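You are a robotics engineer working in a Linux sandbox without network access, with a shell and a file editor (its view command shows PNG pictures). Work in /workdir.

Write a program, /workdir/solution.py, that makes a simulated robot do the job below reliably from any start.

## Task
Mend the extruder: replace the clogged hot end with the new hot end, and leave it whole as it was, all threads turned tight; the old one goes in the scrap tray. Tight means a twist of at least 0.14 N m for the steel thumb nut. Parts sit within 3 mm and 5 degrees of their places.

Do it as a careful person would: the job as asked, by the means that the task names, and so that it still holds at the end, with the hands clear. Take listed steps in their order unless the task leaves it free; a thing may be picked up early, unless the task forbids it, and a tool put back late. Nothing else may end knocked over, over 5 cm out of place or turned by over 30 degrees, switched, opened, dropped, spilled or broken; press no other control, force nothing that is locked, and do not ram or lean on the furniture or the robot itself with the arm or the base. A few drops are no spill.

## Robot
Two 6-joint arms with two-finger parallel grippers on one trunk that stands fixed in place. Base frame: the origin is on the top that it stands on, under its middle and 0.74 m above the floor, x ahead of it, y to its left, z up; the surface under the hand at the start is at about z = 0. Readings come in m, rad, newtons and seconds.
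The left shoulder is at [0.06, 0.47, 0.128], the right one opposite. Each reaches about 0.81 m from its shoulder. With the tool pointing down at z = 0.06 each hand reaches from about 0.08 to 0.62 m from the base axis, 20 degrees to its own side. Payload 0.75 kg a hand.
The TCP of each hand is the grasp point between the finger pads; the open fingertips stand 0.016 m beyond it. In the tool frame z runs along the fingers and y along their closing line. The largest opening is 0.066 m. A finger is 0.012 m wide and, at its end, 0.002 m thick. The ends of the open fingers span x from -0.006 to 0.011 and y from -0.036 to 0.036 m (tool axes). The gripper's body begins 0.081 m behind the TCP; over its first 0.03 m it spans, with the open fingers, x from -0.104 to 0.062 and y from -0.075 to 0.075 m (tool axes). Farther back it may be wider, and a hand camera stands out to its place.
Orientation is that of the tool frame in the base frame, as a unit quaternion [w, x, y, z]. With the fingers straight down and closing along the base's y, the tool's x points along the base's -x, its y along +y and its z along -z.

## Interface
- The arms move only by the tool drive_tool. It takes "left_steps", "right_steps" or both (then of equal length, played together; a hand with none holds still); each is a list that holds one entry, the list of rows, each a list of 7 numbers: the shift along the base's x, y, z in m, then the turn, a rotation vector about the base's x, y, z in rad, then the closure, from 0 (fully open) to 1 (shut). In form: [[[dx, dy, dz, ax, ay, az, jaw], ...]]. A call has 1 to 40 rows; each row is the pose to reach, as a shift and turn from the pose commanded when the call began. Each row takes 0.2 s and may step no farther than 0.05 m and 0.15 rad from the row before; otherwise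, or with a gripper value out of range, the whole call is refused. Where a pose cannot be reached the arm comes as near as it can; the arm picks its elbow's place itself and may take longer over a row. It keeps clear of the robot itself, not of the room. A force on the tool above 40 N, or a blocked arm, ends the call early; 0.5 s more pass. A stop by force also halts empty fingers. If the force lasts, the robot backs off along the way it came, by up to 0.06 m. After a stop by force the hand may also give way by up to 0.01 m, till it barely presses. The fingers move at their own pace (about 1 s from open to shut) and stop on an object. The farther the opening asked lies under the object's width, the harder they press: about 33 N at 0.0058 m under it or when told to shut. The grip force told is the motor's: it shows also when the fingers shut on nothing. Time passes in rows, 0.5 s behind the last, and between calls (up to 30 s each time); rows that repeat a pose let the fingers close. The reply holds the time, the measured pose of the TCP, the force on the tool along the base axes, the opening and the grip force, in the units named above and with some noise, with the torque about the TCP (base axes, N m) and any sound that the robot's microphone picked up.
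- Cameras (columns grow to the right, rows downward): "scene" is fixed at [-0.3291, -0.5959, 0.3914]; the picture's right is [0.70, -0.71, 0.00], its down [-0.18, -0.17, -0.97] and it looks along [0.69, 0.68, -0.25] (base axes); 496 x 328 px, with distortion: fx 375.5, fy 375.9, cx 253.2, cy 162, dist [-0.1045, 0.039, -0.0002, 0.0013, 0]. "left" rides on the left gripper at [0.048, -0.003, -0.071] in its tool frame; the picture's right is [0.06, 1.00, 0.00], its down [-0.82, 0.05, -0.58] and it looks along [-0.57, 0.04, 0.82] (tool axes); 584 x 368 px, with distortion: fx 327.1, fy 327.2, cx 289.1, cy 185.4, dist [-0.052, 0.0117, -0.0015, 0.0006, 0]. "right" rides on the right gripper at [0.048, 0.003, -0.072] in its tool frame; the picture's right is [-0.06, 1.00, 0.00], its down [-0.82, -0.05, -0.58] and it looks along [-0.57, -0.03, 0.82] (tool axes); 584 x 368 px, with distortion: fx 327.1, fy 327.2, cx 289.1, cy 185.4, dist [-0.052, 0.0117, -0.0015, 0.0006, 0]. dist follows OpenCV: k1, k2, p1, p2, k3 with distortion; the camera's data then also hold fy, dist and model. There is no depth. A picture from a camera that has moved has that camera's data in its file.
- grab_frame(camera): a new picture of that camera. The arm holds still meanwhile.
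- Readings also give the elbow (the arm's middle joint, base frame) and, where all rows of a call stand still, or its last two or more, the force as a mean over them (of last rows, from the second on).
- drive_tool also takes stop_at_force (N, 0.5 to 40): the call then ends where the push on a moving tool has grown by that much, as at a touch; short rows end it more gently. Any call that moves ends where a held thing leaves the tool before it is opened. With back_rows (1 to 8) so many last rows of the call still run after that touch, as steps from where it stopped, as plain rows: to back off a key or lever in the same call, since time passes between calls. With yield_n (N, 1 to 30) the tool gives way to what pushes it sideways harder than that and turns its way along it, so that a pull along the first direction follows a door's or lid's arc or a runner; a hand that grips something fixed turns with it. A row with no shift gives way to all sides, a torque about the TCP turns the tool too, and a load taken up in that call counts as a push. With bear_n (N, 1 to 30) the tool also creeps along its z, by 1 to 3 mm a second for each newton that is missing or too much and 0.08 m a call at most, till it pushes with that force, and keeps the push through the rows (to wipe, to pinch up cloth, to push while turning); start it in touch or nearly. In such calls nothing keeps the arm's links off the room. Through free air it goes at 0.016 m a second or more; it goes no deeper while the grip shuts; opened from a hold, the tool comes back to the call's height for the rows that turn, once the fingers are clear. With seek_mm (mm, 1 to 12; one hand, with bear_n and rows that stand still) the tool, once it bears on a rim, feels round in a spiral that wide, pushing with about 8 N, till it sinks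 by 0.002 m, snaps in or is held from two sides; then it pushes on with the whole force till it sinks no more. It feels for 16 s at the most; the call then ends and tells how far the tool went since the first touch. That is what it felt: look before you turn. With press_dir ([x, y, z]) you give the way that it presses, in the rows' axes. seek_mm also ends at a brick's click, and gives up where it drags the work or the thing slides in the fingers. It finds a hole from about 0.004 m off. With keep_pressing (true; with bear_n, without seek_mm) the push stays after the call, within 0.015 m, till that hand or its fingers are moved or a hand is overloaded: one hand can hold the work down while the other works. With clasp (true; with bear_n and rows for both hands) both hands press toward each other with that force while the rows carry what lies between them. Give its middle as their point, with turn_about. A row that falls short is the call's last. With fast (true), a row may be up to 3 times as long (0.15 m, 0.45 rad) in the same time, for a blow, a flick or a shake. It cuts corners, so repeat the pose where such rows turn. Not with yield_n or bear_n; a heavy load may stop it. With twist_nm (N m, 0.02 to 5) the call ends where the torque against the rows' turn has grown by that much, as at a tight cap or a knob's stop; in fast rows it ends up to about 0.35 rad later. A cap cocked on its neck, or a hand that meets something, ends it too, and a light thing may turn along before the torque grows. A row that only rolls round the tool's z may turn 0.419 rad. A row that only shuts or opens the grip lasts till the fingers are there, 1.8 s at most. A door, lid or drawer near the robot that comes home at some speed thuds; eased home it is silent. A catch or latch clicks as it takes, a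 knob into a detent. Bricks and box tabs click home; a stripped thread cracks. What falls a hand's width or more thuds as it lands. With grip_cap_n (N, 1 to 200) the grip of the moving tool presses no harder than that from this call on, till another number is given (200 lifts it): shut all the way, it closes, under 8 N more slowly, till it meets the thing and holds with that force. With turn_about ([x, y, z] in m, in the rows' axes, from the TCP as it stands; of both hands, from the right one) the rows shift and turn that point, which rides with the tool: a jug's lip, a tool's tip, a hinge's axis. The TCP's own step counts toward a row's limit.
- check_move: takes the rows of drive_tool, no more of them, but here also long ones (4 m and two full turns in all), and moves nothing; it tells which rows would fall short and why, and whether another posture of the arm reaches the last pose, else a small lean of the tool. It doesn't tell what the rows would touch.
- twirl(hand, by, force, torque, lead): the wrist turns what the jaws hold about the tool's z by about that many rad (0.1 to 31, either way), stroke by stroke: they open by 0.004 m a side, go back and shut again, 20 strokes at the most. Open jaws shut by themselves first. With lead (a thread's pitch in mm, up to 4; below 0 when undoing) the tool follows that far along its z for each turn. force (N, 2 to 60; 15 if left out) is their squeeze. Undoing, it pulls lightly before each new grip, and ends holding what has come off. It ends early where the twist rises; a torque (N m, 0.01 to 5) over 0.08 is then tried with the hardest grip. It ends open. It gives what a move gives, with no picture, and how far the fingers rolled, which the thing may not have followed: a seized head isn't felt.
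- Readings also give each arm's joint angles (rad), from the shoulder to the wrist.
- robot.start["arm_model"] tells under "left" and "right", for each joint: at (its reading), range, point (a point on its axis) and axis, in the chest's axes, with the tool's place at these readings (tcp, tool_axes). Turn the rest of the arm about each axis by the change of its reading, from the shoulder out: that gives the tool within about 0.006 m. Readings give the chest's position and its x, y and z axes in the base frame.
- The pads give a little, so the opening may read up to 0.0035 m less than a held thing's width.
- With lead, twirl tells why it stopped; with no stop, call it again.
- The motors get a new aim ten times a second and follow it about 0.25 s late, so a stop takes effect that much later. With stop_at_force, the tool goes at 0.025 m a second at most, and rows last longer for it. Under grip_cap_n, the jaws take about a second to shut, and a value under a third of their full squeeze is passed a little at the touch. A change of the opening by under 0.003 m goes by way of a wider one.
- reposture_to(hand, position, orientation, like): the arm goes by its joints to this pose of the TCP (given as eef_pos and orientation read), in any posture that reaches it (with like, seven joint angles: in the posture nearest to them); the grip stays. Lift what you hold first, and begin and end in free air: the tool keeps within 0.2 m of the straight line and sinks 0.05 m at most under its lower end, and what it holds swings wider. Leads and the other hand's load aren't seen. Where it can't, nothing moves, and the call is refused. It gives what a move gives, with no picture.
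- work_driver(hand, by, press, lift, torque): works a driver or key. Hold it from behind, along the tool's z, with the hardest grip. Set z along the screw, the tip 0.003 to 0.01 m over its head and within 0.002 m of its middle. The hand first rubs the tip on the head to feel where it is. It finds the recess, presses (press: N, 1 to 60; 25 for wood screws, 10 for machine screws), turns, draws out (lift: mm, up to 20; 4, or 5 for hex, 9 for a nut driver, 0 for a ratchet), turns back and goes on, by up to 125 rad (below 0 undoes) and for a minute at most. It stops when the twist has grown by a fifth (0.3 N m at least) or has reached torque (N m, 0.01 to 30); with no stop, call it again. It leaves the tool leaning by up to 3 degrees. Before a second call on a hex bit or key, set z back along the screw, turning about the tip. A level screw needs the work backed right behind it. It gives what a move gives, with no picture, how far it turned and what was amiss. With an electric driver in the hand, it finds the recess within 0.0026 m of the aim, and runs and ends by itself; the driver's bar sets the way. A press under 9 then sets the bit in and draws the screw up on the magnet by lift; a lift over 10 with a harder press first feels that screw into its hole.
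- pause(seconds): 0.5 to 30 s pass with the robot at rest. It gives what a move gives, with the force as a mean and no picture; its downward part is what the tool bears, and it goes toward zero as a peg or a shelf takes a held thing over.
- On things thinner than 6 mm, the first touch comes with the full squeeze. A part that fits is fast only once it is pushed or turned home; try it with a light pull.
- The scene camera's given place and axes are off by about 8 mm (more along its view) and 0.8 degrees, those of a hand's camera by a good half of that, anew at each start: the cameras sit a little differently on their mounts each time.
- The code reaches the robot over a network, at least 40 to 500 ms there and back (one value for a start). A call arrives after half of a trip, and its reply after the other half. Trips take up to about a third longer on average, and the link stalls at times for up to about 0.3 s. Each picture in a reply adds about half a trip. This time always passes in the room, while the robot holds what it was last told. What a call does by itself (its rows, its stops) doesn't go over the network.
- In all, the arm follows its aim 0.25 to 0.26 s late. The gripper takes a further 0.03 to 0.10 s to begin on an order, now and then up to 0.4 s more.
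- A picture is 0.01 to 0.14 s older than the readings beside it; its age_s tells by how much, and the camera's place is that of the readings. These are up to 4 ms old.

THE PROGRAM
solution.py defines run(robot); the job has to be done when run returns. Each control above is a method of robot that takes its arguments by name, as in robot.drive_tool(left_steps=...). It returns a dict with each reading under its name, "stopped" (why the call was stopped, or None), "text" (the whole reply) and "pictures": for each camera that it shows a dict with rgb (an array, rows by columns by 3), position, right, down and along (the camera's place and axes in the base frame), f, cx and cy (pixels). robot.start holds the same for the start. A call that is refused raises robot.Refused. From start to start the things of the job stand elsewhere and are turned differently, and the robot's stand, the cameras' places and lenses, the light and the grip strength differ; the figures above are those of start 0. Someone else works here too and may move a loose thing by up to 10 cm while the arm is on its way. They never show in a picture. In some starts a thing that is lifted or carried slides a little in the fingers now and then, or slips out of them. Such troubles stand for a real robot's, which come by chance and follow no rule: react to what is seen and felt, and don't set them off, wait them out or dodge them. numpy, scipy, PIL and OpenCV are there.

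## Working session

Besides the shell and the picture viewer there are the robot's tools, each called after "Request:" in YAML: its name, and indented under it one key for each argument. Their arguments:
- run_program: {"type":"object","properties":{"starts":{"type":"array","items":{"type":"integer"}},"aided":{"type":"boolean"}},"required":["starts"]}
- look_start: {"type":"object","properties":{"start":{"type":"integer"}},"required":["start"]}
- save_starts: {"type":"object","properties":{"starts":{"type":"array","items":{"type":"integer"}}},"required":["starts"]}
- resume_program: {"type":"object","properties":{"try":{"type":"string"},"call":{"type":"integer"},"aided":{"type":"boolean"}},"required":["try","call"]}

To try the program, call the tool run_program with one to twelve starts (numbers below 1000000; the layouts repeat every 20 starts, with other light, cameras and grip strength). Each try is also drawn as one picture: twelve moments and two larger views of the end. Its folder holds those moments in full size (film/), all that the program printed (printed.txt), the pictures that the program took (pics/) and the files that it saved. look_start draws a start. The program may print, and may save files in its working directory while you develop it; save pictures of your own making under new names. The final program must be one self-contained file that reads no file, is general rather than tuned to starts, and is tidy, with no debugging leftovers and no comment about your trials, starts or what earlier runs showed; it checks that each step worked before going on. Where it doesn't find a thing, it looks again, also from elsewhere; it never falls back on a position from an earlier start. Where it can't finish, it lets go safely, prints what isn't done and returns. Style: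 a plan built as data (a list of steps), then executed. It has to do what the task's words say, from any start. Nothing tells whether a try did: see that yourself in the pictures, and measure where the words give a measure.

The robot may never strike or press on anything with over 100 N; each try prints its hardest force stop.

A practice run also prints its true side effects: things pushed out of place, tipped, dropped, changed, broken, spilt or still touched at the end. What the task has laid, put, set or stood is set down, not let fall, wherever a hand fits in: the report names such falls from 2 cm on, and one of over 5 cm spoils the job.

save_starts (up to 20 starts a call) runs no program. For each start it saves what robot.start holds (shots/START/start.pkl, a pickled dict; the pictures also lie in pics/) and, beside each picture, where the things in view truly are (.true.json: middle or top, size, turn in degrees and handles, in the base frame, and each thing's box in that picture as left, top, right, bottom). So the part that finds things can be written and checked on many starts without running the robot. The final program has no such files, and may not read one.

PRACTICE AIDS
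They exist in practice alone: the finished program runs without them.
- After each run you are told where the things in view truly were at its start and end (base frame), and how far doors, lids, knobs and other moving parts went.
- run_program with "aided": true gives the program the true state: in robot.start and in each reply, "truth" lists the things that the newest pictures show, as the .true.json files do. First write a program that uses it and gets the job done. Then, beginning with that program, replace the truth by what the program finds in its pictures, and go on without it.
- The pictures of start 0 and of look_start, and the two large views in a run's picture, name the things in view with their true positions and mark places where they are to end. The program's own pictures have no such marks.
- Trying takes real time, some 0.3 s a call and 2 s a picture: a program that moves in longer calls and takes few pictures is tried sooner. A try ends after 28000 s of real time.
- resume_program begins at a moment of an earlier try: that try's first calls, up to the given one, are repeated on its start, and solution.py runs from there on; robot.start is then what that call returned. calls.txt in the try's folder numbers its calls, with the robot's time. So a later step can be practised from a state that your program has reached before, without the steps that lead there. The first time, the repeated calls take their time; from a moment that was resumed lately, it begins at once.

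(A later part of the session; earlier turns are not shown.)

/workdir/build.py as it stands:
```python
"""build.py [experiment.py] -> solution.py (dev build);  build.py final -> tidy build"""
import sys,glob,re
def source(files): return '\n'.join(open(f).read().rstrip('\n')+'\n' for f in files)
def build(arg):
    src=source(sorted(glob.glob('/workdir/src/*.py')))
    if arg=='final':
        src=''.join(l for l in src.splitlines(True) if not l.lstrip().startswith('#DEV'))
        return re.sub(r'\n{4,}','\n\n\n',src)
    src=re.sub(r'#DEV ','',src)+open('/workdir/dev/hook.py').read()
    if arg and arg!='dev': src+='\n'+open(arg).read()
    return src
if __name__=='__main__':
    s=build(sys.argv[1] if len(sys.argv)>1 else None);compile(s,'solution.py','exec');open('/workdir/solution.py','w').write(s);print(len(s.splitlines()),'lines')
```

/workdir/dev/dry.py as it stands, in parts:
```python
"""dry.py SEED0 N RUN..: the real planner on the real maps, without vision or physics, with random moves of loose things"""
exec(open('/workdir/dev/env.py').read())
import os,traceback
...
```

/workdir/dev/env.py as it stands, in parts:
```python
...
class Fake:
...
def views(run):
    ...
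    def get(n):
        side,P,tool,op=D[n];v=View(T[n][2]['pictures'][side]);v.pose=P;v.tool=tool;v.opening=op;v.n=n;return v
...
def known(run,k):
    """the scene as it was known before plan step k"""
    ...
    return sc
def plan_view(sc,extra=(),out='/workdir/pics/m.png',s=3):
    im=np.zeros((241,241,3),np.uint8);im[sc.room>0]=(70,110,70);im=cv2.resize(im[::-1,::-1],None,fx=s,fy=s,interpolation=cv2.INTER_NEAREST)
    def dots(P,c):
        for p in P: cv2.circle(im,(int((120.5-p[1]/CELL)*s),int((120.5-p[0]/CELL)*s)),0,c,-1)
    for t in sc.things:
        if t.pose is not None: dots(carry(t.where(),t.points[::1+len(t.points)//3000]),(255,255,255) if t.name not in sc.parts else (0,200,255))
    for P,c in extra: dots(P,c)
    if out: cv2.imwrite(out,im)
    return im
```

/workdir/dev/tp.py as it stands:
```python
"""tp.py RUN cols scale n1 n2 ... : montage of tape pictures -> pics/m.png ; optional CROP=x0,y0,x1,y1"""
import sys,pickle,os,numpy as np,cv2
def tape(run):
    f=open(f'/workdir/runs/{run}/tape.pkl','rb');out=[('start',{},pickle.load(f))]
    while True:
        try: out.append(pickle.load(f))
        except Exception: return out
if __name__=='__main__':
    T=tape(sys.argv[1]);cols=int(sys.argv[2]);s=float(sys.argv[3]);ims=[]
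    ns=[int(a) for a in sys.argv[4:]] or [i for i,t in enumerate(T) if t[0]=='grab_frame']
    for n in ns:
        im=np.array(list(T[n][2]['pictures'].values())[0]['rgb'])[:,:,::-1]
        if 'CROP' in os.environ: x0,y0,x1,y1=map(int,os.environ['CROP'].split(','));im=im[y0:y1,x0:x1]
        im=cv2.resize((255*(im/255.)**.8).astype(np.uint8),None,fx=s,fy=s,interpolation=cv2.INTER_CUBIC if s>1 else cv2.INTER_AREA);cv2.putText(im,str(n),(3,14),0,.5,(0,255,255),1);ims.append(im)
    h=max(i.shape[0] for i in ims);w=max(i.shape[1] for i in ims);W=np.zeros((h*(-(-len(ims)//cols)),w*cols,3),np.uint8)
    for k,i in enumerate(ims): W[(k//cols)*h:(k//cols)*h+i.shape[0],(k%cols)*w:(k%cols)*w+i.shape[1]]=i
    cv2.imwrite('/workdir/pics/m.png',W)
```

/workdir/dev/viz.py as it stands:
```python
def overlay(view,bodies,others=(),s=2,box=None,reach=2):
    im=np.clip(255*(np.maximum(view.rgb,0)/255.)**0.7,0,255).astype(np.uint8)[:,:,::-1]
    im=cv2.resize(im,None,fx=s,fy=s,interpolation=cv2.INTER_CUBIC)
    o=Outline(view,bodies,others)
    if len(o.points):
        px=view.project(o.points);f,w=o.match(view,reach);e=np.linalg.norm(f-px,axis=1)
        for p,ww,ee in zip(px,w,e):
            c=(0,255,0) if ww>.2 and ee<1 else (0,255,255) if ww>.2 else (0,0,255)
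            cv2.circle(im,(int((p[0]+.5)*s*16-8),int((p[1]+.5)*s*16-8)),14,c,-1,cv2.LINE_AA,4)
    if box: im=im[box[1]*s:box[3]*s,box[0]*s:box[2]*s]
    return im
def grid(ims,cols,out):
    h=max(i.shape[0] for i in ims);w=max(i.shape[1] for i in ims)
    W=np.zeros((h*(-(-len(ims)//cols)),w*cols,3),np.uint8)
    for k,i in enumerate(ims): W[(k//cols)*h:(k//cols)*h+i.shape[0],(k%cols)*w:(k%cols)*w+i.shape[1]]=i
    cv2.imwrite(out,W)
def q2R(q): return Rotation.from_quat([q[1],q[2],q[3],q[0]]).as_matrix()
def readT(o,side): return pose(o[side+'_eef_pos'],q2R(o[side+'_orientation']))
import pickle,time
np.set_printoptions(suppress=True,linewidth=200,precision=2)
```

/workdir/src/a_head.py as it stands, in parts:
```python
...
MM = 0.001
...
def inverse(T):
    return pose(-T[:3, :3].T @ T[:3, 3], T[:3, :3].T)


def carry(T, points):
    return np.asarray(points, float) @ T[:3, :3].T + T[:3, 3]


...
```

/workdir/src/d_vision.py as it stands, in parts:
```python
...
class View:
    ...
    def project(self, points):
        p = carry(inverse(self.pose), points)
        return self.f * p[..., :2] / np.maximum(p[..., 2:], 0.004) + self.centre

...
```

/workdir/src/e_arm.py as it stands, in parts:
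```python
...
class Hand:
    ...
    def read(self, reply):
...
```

Request:
run_program:
  starts: [63,60,61,64,65,66,67,68,69,70]

```text
start 63: the program ran to its end; ended at 1011 s after 413 calls; force stops 0; side effects: ex hot end is still touched; picture: runs/035_start63/film.png
truly, at the start (base frame, m): new hot end middle [0.104, -0.216, 0.011], turned 137.0 degrees; clamp plate middle [0.148, -0.09, 0.086], turned -90.0 degrees; motor unit middle [0.15, -0.09, 0.117], turned -90.0 degrees; steel thumb nut middle [0.152, -0.038, 0.104], turned -90.0 degrees; steel thumb nut middle [0.152, -0.142, 0.104], turned -90.0 degrees; scrap top [0.275, 0.15, 0.004], turned -89.0 degrees; extruder leaflet middle [0.34, -0.22, 0.133], turned -90.0 degrees; yellow filament spool middle [0.45, -0.59, 0.03], turned -65.0 degrees; purple wire reel middle [0.48, 0.75, 0.015], turned 10.0 degrees; scrap tray middle [0.275, 0.15, 0.018], turned -89.0 degrees
truly, at the end (base frame, m): new hot end middle [-0.126, -0.082, 0.131], turned -176.0 degrees; clamp plate middle [-0.009, -0.248, 0.006], turned -90.0 degrees; motor unit middle [-0.15, -0.209, 0.025], turned -30.0 degrees; steel thumb nut middle [-0.049, -0.13, 0.006], turned -130.0 degrees; steel thumb nut middle [0.03, -0.128, 0.006], turned 140.0 degrees; clogged hot end middle [0.276, 0.125, 0.015], turned 144.0 degrees; scrap top [0.275, 0.15, 0.004], turned -89.0 degrees; extruder leaflet middle [0.34, -0.22, 0.133], turned -90.0 degrees; yellow filament spool middle [0.45, -0.59, 0.03], turned -65.0 degrees
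trouble 380 put_on there is no room to put the new hot end
trouble 385 put_on there is no room to put the new hot end
trouble 390 put_on there is no room to put the new hot end
trouble 395 empty_hands there is no room to put the new hot end
trouble 395 put_on there is no room to put the new hot end
trouble 400 put_on there is no room to put the new hot end
trouble 405 empty_hands there is no room to put the new hot end
trouble 405 put_on there is no room to put the new hot end
trouble 409 put_on there is no room to put the new hot end
trouble 413 empty_hands there is no room to put the new hot end
trouble 413 park the left hand cannot make way
Stopped, because there is no room to put the new hot end. Not done: put in the new hot end; put on the clamp plate; put on the motor unit; screw on the right nut; screw on the left nut; take the hands away.

start 60: the program ran to its end; ended at 1367 s after 693 calls; force stops 0; side effects: none; picture: runs/035_start60/film.png
truly, at the start (base frame, m): new hot end middle [0.186, -0.222, 0.011], turned 174.0 degrees; clamp plate middle [0.298, -0.09, 0.086], turned -90.0 degrees; motor unit middle [0.3, -0.09, 0.117], turned -90.0 degrees; steel thumb nut middle [0.302, -0.038, 0.104], turned -90.0 degrees; steel thumb nut middle [0.302, -0.142, 0.104], turned -90.0 degrees; clogged hot end middle [0.29, -0.09, 0.06], turned -90.0 degrees; scrap top [0.255, 0.145, 0.004], turned -72.0 degrees; scrap tray middle [0.255, 0.145, 0.018], turned -72.0 degrees; extruder leaflet middle [0.529, 0.034, 0.133], turned -88.0 degrees
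truly, at the end (base frame, m): new hot end middle [0.29, -0.09, 0.06], turned 97.0 degrees; clamp plate middle [0.299, -0.089, 0.086], turned -90.0 degrees; motor unit middle [0.301, -0.09, 0.117], turned -90.0 degrees; steel thumb nut middle [0.302, -0.038, 0.104], turned 57.0 degrees; steel thumb nut middle [0.302, -0.142, 0.104], turned -73.0 degrees; clogged hot end middle [0.239, 0.132, 0.015], turned -10.0 degrees; scrap top [0.255, 0.141, 0.004], turned -72.0 degrees; scrap tray middle [0.255, 0.141, 0.018], turned -72.0 degrees
The extruder is mended.

start 61: the program ran to its end; ended at 1450 s after 703 calls; force stops 0; side effects: none; picture: runs/035_start61/film.png
truly, at the start (base frame, m): new hot end middle [0.295, -0.062, 0.011], turned 35.0 degrees; clamp plate middle [0.198, 0.01, 0.086], turned -90.0 degrees; motor unit middle [0.2, 0.01, 0.117], turned -90.0 degrees; steel thumb nut middle [0.202, 0.062, 0.104], turned -90.0 degrees; steel thumb nut middle [0.202, -0.042, 0.104], turned -90.0 degrees; clogged hot end middle [0.19, 0.01, 0.06], turned -90.0 degrees; scrap top [0.221, 0.286, 0.004], turned -116.0 degrees; extruder leaflet middle [0.49, -0.042, 0.133], turned -98.0 degrees; scrap tray middle [0.221, 0.286, 0.018], turned -116.0 degrees
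truly, at the end (base frame, m): new hot end middle [0.19, 0.01, 0.06], turned 127.0 degrees; clamp plate middle [0.198, 0.009, 0.086], turned -90.0 degrees; motor unit middle [0.2, 0.01, 0.117], turned -90.0 degrees; steel thumb nut middle [0.202, 0.062, 0.104], turned -112.0 degrees; steel thumb nut middle [0.202, -0.042, 0.104], turned 171.0 degrees; clogged hot end middle [0.213, 0.26, 0.015], turned -19.0 degrees; scrap top [0.221, 0.284, 0.004], turned -116.0 degrees; scrap tray middle [0.221, 0.284, 0.018], turned -116.0 degrees; yellow filament spool middle [0.5, -0.49, 0.03], turned -65.0 degrees
The extruder is mended.

start 64: the program ran to its end; ended at 1506 s after 708 calls; force stops 0; side effects: none; picture: runs/035_start64/film.png
truly, at the start (base frame, m): new hot end middle [0.121, 0.032, 0.011], turned 64.0 degrees; clamp plate middle [0.248, 0.01, 0.086], turned -90.0 degrees; motor unit middle [0.25, 0.01, 0.117], turned -90.0 degrees; steel thumb nut middle [0.252, 0.062, 0.104], turned -90.0 degrees; steel thumb nut middle [0.252, -0.042, 0.104], turned -90.0 degrees; clogged hot end middle [0.24, 0.01, 0.06], turned -90.0 degrees; scrap top [0.237, 0.282, 0.004], turned -94.0 degrees; scrap tray middle [0.237, 0.282, 0.018], turned -94.0 degrees; yellow filament spool middle [0.55, -0.49, 0.03], turned -65.0 degrees; extruder leaflet middle [0.508, -0.059, 0.133], turned -92.0 degrees
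truly, at the end (base frame, m): new hot end middle [0.24, 0.01, 0.06], turned 84.0 degrees; clamp plate middle [0.248, 0.009, 0.086], turned -90.0 degrees; motor unit middle [0.25, 0.01, 0.117], turned -90.0 degrees; steel thumb nut middle [0.252, 0.062, 0.104], turned -87.0 degrees; steel thumb nut middle [0.252, -0.042, 0.104], turned -68.0 degrees; clogged hot end middle [0.238, 0.255, 0.015], turned -14.0 degrees; scrap top [0.238, 0.279, 0.004], turned -94.0 degrees; scrap tray middle [0.238, 0.279, 0.018], turned -94.0 degrees; yellow filament spool middle [0.55, -0.49, 0.03], turned -65.0 degrees
The extruder is mended.

start 65: the program ran to its end; ended at 1846 s after 765 calls; force stops 0; side effects: none; picture: runs/035_start65/film.png
truly, at the start (base frame, m): new hot end middle [0.258, 0.034, 0.011], turned -88.0 degrees; clamp plate middle [0.148, 0.06, 0.086], turned -90.0 degrees; motor unit middle [0.15, 0.06, 0.117], turned -90.0 degrees; steel thumb nut middle [0.152, 0.008, 0.104], turned -90.0 degrees; yellow filament spool middle [0.45, -0.44, 0.03], turned -65.0 degrees; extruder leaflet middle [0.425, 0.163, 0.133], turned -88.0 degrees; scrap tray middle [0.078, 0.26, 0.018], turned -55.0 degrees
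truly, at the end (base frame, m): clamp plate middle [0.148, 0.059, 0.086], turned -90.0 degrees; motor unit middle [0.151, 0.06, 0.117], turned -90.0 degrees; steel thumb nut middle [0.152, 0.112, 0.104], turned 60.0 degrees; steel thumb nut middle [0.152, 0.008, 0.104], turned 89.0 degrees; clogged hot end middle [0.061, 0.25, 0.015], turned -107.0 degrees; yellow filament spool middle [0.45, -0.44, 0.03], turned -65.0 degrees; extruder leaflet middle [0.425, 0.163, 0.133], turned -88.0 degrees; scrap tray middle [0.077, 0.26, 0.018], turned -55.0 degrees
The extruder is mended.

start 66: the program ran to its end; ended at 1588 s after 701 calls; force stops 0; side effects: none; picture: runs/035_start66/film.png
truly, at the start (base frame, m): new hot end middle [0.121, 0.001, 0.011], turned 78.0 degrees; clamp plate middle [0.248, -0.09, 0.086], turned -90.0 degrees; motor unit middle [0.25, -0.09, 0.117], turned -90.0 degrees; steel thumb nut middle [0.252, -0.038, 0.104], turned -90.0 degrees; clogged hot end middle [0.24, -0.09, 0.06], turned -90.0 degrees; scrap top [0.195, 0.189, 0.004], turned -89.0 degrees; extruder leaflet middle [0.441, -0.156, 0.133], turned -99.0 degrees; scrap tray middle [0.195, 0.189, 0.018], turned -89.0 degrees
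truly, at the end (base frame, m): new hot end middle [0.24, -0.09, 0.06], turned 115.0 degrees; clamp plate middle [0.248, -0.089, 0.086], turned -90.0 degrees; motor unit middle [0.25, -0.09, 0.117], turned -90.0 degrees; steel thumb nut middle [0.252, -0.038, 0.104], turned 56.0 degrees; steel thumb nut middle [0.252, -0.142, 0.104], turned -59.0 degrees; clogged hot end middle [0.178, 0.182, 0.015], turned 115.0 degrees; scrap top [0.195, 0.187, 0.004], turned -89.0 degrees; scrap tray middle [0.195, 0.187, 0.018], turned -89.0 degrees; extruder leaflet middle [0.441, -0.156, 0.133], turned -99.0 degrees
The extruder is mended.

start 67: the program ran to its end; ended at 1108 s after 338 calls; force stops 0; side effects: none; picture: runs/035_start67/film.png
truly, at the start (base frame, m): new hot end middle [0.194, -0.366, 0.014], turned -88.0 degrees; clamp plate middle [0.198, -0.09, 0.086], turned -90.0 degrees; motor unit middle [0.2, -0.09, 0.117], turned -90.0 degrees; steel thumb nut middle [0.202, -0.038, 0.104], turned -90.0 degrees; steel thumb nut middle [0.202, -0.142, 0.104], turned -90.0 degrees; scrap top [0.133, 0.088, 0.004], turned -81.0 degrees; extruder leaflet middle [0.41, -0.179, 0.133], turned -91.0 degrees; yellow filament spool middle [0.5, -0.59, 0.03], turned -65.0 degrees; purple wire reel middle [0.53, 0.75, 0.015], turned 10.0 degrees
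truly, at the end (base frame, m): new hot end middle [0.194, -0.366, 0.014], turned -88.0 degrees; clamp plate middle [0.198, -0.09, 0.086], turned -90.0 degrees; motor unit middle [0.2, -0.09, 0.117], turned -90.0 degrees; steel thumb nut middle [0.202, -0.038, 0.104], turned -90.0 degrees; steel thumb nut middle [0.202, -0.142, 0.104], turned -90.0 degrees; scrap top [0.133, 0.088, 0.004], turned -81.0 degrees; extruder leaflet middle [0.41, -0.179, 0.133], turned -91.0 degrees; yellow filament spool middle [0.5, -0.59, 0.03], turned -65.0 degrees; scrap tray middle [0.133, 0.088, 0.018], turned -81.0 degrees
trouble 78 survey the new hot end is not in sight
trouble 123 survey the new hot end is not in sight
trouble 172 survey the new hot end is not in sight
trouble 213 survey the new hot end is not in sight
trouble 250 survey the new hot end is not in sight
trouble 291 survey the new hot end is not in sight
trouble 336 survey the new hot end is not in sight
Stopped, because the new hot end is not in sight. Not done: find the tray and the new hot end; take off the right nut; take off the left nut; take off the motor unit; take off the clamp plate; lay the clogged hot end in the scrap tray; put in the new hot end; put on the clamp plate; put on the motor unit; screw on the right nut; screw on the left nut; take the hands away.

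start 68: the program ran to its end; ended at 1437 s after 667 calls; force stops 0; side effects: none; picture: runs/035_start68/film.png
truly, at the start (base frame, m): new hot end middle [0.0, -0.178, 0.011], turned 91.0 degrees; clamp plate middle [0.148, -0.09, 0.086], turned -90.0 degrees; motor unit middle [0.15, -0.09, 0.117], turned -90.0 degrees; steel thumb nut middle [0.152, -0.038, 0.104], turned -90.0 degrees; steel thumb nut middle [0.152, -0.142, 0.104], turned -90.0 degrees; clogged hot end middle [0.14, -0.09, 0.06], turned -90.0 degrees; extruder leaflet middle [0.421, -0.201, 0.133], turned -94.0 degrees; yellow filament spool middle [0.45, -0.59, 0.03], turned -65.0 degrees
truly, at the end (base frame, m): new hot end middle [0.14, -0.089, 0.06], turned 114.0 degrees; clamp plate middle [0.148, -0.089, 0.086], turned -90.0 degrees; motor unit middle [0.15, -0.089, 0.117], turned -90.0 degrees; steel thumb nut middle [0.152, -0.038, 0.104], turned -89.0 degrees; steel thumb nut middle [0.152, -0.142, 0.104], turned 88.0 degrees; clogged hot end middle [0.182, 0.134, 0.015], turned -167.0 degrees; scrap top [0.18, 0.131, 0.004], turned -69.0 degrees; extruder leaflet middle [0.421, -0.201, 0.133], turned -94.0 degrees; yellow filament spool middle [0.45, -0.59, 0.03], turned -65.0 degrees; scrap tray middle [0.18, 0.131, 0.018], turned -69.0 degrees
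The extruder is mended.

start 69: the program ran to its end; ended at 1248 s after 651 calls; force stops 0; side effects: none; picture: runs/035_start69/film.png
truly, at the start (base frame, m): new hot end middle [0.32, -0.363, 0.011], turned 3.0 degrees; clamp plate middle [0.248, -0.09, 0.086], turned -90.0 degrees; motor unit middle [0.25, -0.09, 0.117], turned -90.0 degrees; steel thumb nut middle [0.252, -0.038, 0.104], turned -90.0 degrees; steel thumb nut middle [0.252, -0.142, 0.104], turned -90.0 degrees; scrap top [0.176, 0.153, 0.004], turned -106.0 degrees; extruder leaflet middle [0.489, -0.059, 0.133], turned -84.0 degrees; purple wire reel middle [0.58, 0.75, 0.015], turned 10.0 degrees; yellow filament spool middle [0.55, -0.59, 0.03], turned -65.0 degrees
truly, at the end (base frame, m): clamp plate middle [0.248, -0.089, 0.086], turned -90.0 degrees; motor unit middle [0.251, -0.089, 0.117], turned -90.0 degrees; steel thumb nut middle [0.252, -0.038, 0.104], turned 59.0 degrees; steel thumb nut middle [0.252, -0.142, 0.104], turned -73.0 degrees; clogged hot end middle [0.186, 0.156, 0.015], turned 159.0 degrees; scrap top [0.176, 0.153, 0.004], turned -106.0 degrees; scrap tray middle [0.176, 0.153, 0.018], turned -106.0 degrees
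The extruder is mended.

start 70: the program ran to its end; ended at 1471 s after 740 calls; force stops 0; side effects: none; picture: runs/035_start70/film.png
truly, at the start (base frame, m): new hot end middle [0.126, -0.01, 0.011], turned 66.0 degrees; clamp plate middle [0.248, 0.01, 0.086], turned -90.0 degrees; motor unit middle [0.25, 0.01, 0.117], turned -90.0 degrees; steel thumb nut middle [0.252, 0.062, 0.104], turned -90.0 degrees; steel thumb nut middle [0.252, -0.042, 0.104], turned -90.0 degrees; extruder leaflet middle [0.491, -0.065, 0.133], turned -101.0 degrees; scrap tray middle [0.229, 0.179, 0.018], turned -90.0 degrees
truly, at the end (base frame, m): clamp plate middle [0.248, 0.009, 0.086], turned -90.0 degrees; motor unit middle [0.25, 0.01, 0.117], turned -90.0 degrees; steel thumb nut middle [0.252, 0.062, 0.104], turned -178.0 degrees; clogged hot end middle [0.212, 0.175, 0.015], turned -26.0 degrees; scrap top [0.23, 0.176, 0.004], turned -90.0 degrees; scrap tray middle [0.23, 0.176, 0.018], turned -90.0 degrees; yellow filament spool middle [0.55, -0.49, 0.03], turned -65.0 degrees
The extruder is mended.
```

```bash
cd /workdir; grep "guess new\|match new" runs/035_start67/log.txt | head -24 | cut -c1-165; cat > /tmp/w.py <<'E'
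exec(open('/workdir/dev/env.py').read())
r='035_start67';sc=known(r,3);get,ns=views(r);ims=[]
c=np.array([-6,-276,14])*MM
for n in ns:
    if n<=38 or n>125: continue
    v=get(n);px=v.project(c);d=carry(inverse(v.pose),c)[2]
    if d>0 and (px>30).all() and (px<v.size-30).all():
        x,y=np.clip(px.astype(int)-[75,60],0,v.size-[150,120]);im=cv2.resize(np.clip(v.rgb[y:y+120,x:x+150,::-1],0,255).astype(np.uint8),None,fx=2.6,fy=2.6,interpolation=cv2.INTER_CUBIC)
        cv2.putText(im,str(n),(5,20),0,.7,(0,255,255),2);ims.append(im)
print(len(ims));grid(ims[:12],4,'/workdir/pics/m.png')
E
OMP_NUM_THREADS=1 python /tmp/w.py
```

```text
guess new hot end 62 0.72 [ -28.37 -273.58   13.92    0.    -82.5     0.  ]
match new hot end 62 [ 0.31  0.83 -0.43  0.   -0.28 -0.01] sd [0.75 2.96 2.69 3.   2.74 4.48] share 0.58 18 alike 0.87
guess new hot end 62 0.6 [ -27.69 -278.78   13.92   10.79  -81.99   12.31]
match new hot end 62 [ 0.45  3.4   0.07 -0.08  0.03 -5.21] sd [1.22 3.33 2.95 2.99 2.63 6.03] share 0.55 12 alike 0.79
guess new hot end 58 0.58 [ -31.4  -277.     13.92    0.    -82.5     0.  ]
match new hot end 58 [ 3.72 -0.96  0.29 -0.02  0.43 -1.33] sd [1.44 1.4  2.91 3.   2.49 2.14] share 0.45 15 alike 0.82
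guess new hot end 58 0.5 [ -16.62 -276.37   13.92    0.    -82.5     0.  ]
match new hot end 58 [-5.8  -0.   -0.41  0.02 -0.36  0.39] sd [1.52 1.39 2.94 3.   2.79 2.07] share 0.43 12 alike 0.85
guess new hot end 68 0.46 [ -29.48 -276.81   13.92    0.    -82.5     0.  ]
match new hot end 68 [ 2.01  2.01 -0.3   0.   -0.31  0.08] sd [1.19 2.89 2.95 3.   2.87 4.79] share 0.69 9 alike 0.82
guess new hot end 68 0.42 [ -29.33 -277.98   13.92   10.79  -81.99   12.31]
match new hot end 68 [ 2.06 -0.34 -0.08 -0.01 -0.01 -0.5 ] sd [1.22 1.86 2.94 2.99 2.95 5.79] share 0.39 12 alike 0.82
guess new hot end 72 0.25 [-137.85  197.87   29.84  -42.89  -74.29  -48.91]
match new hot end 72 [-1.02 -0.8   0.08 -0.12 -0.16  1.18] sd [2.4  1.76 2.51 2.26 2.78 3.42] share 0.14 10 alike 0.38
guess new hot end 103 0.71 [ -29.47 -273.94   13.92    0.    -82.5     0.  ]
match new hot end 103 [ 1.98  0.74 -0.4   0.   -0.25 -0.06] sd [0.71 3.05 2.62 3.   2.66 4.75] share 0.68 19 alike 0.89
guess new hot end 99 0.62 [ -29.56 -277.63   13.92    0.    -82.5     0.  ]
match new hot end 99 [ 3.02 -1.01  0.14 -0.01  0.25 -1.11] sd [1.32 1.45 2.85 3.   2.05 2.19] share 0.53 17 alike 0.83
guess new hot end 103 0.59 [ -28.79 -279.14   13.92   10.79  -81.99   12.31]
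match new hot end 103 [ 1.73 -0.67 -0.08  0.02 -0.16 -1.44] sd [1.42 5.45 2.9  2.99 2.93 7.4 ] share 0.36 10 alike 0.80
guess new hot end 109 0.49 [ -28.94 -276.9    13.92    0.    -82.5     0.  ]
match new hot end 109 [ 1.85  1.02 -0.25 -0.   -0.34  0.04] sd [1.11 3.1  2.94 3.   2.57 5.37] share 0.73 11 alike 0.87
guess new hot end 99 0.49 [ -28.88 -282.83   13.92   10.79  -81.99   12.31]
match new hot end 99 [ 4.02  1.81  0.19 -0.01 -0.16 -2.82] sd [1.61 1.92 2.92 2.99 2.8  5.72] share 0.29 13 alike 0.84
14
```

View /workdir/pics/m.png

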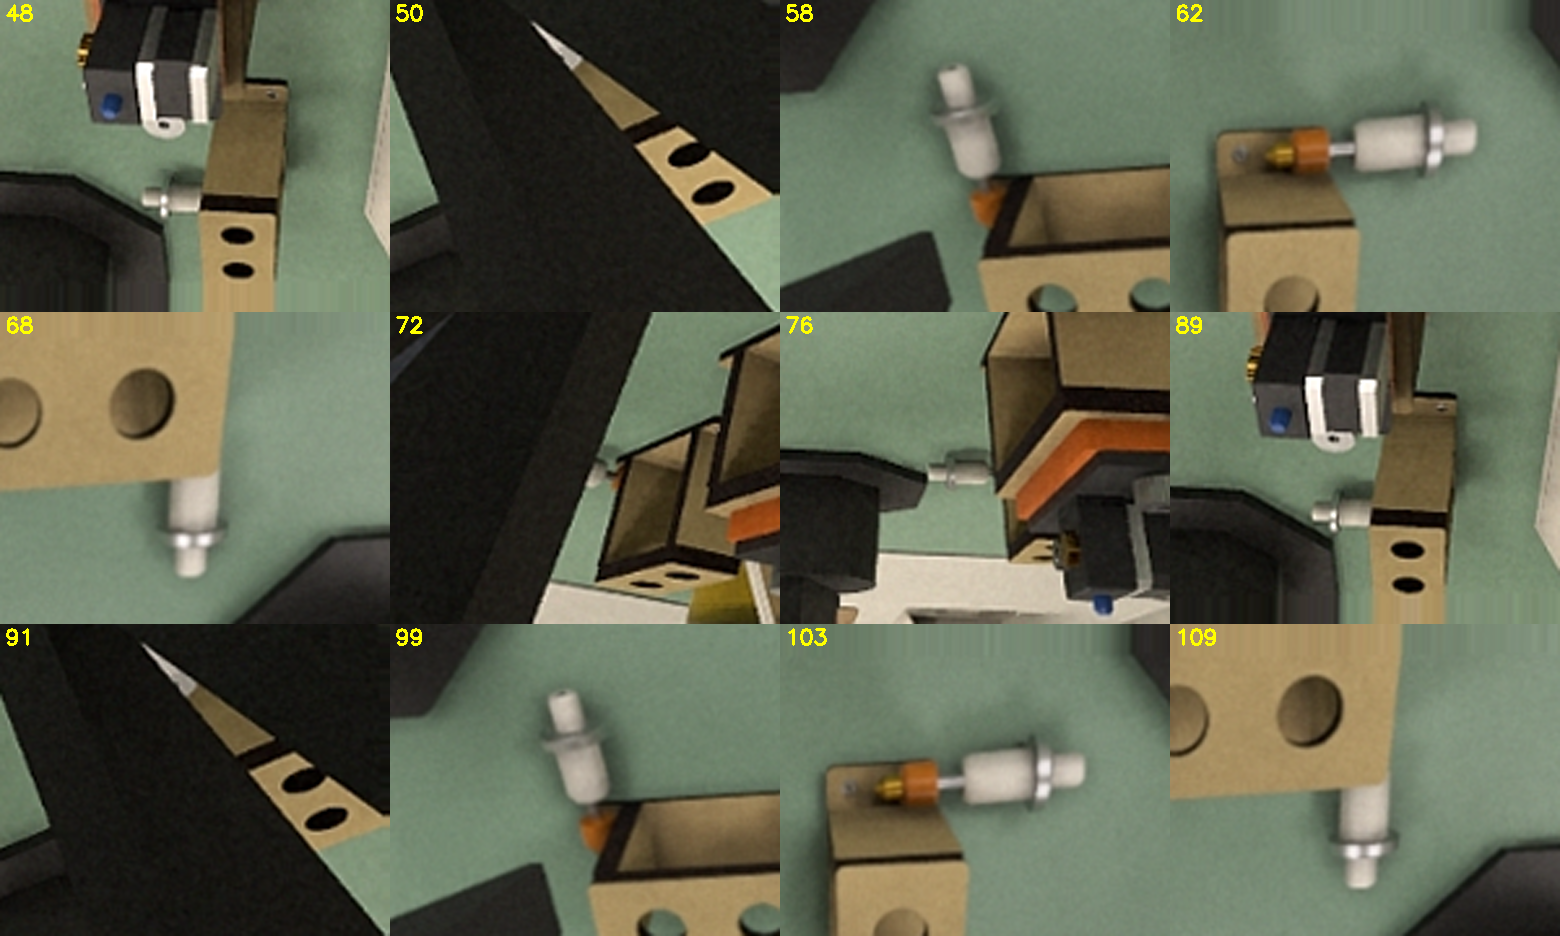

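```bash
cd /workdir && wc -l src/*.py
```

```text
   96 src/a_head.py
   87 src/b_solid.py
   88 src/c_shapes.py
  233 src/d_vision.py
  326 src/e_arm.py
  352 src/f_scene.py
  203 src/g_way.py
  138 src/h_looking.py
  450 src/i_steps.py
 1973 total
```

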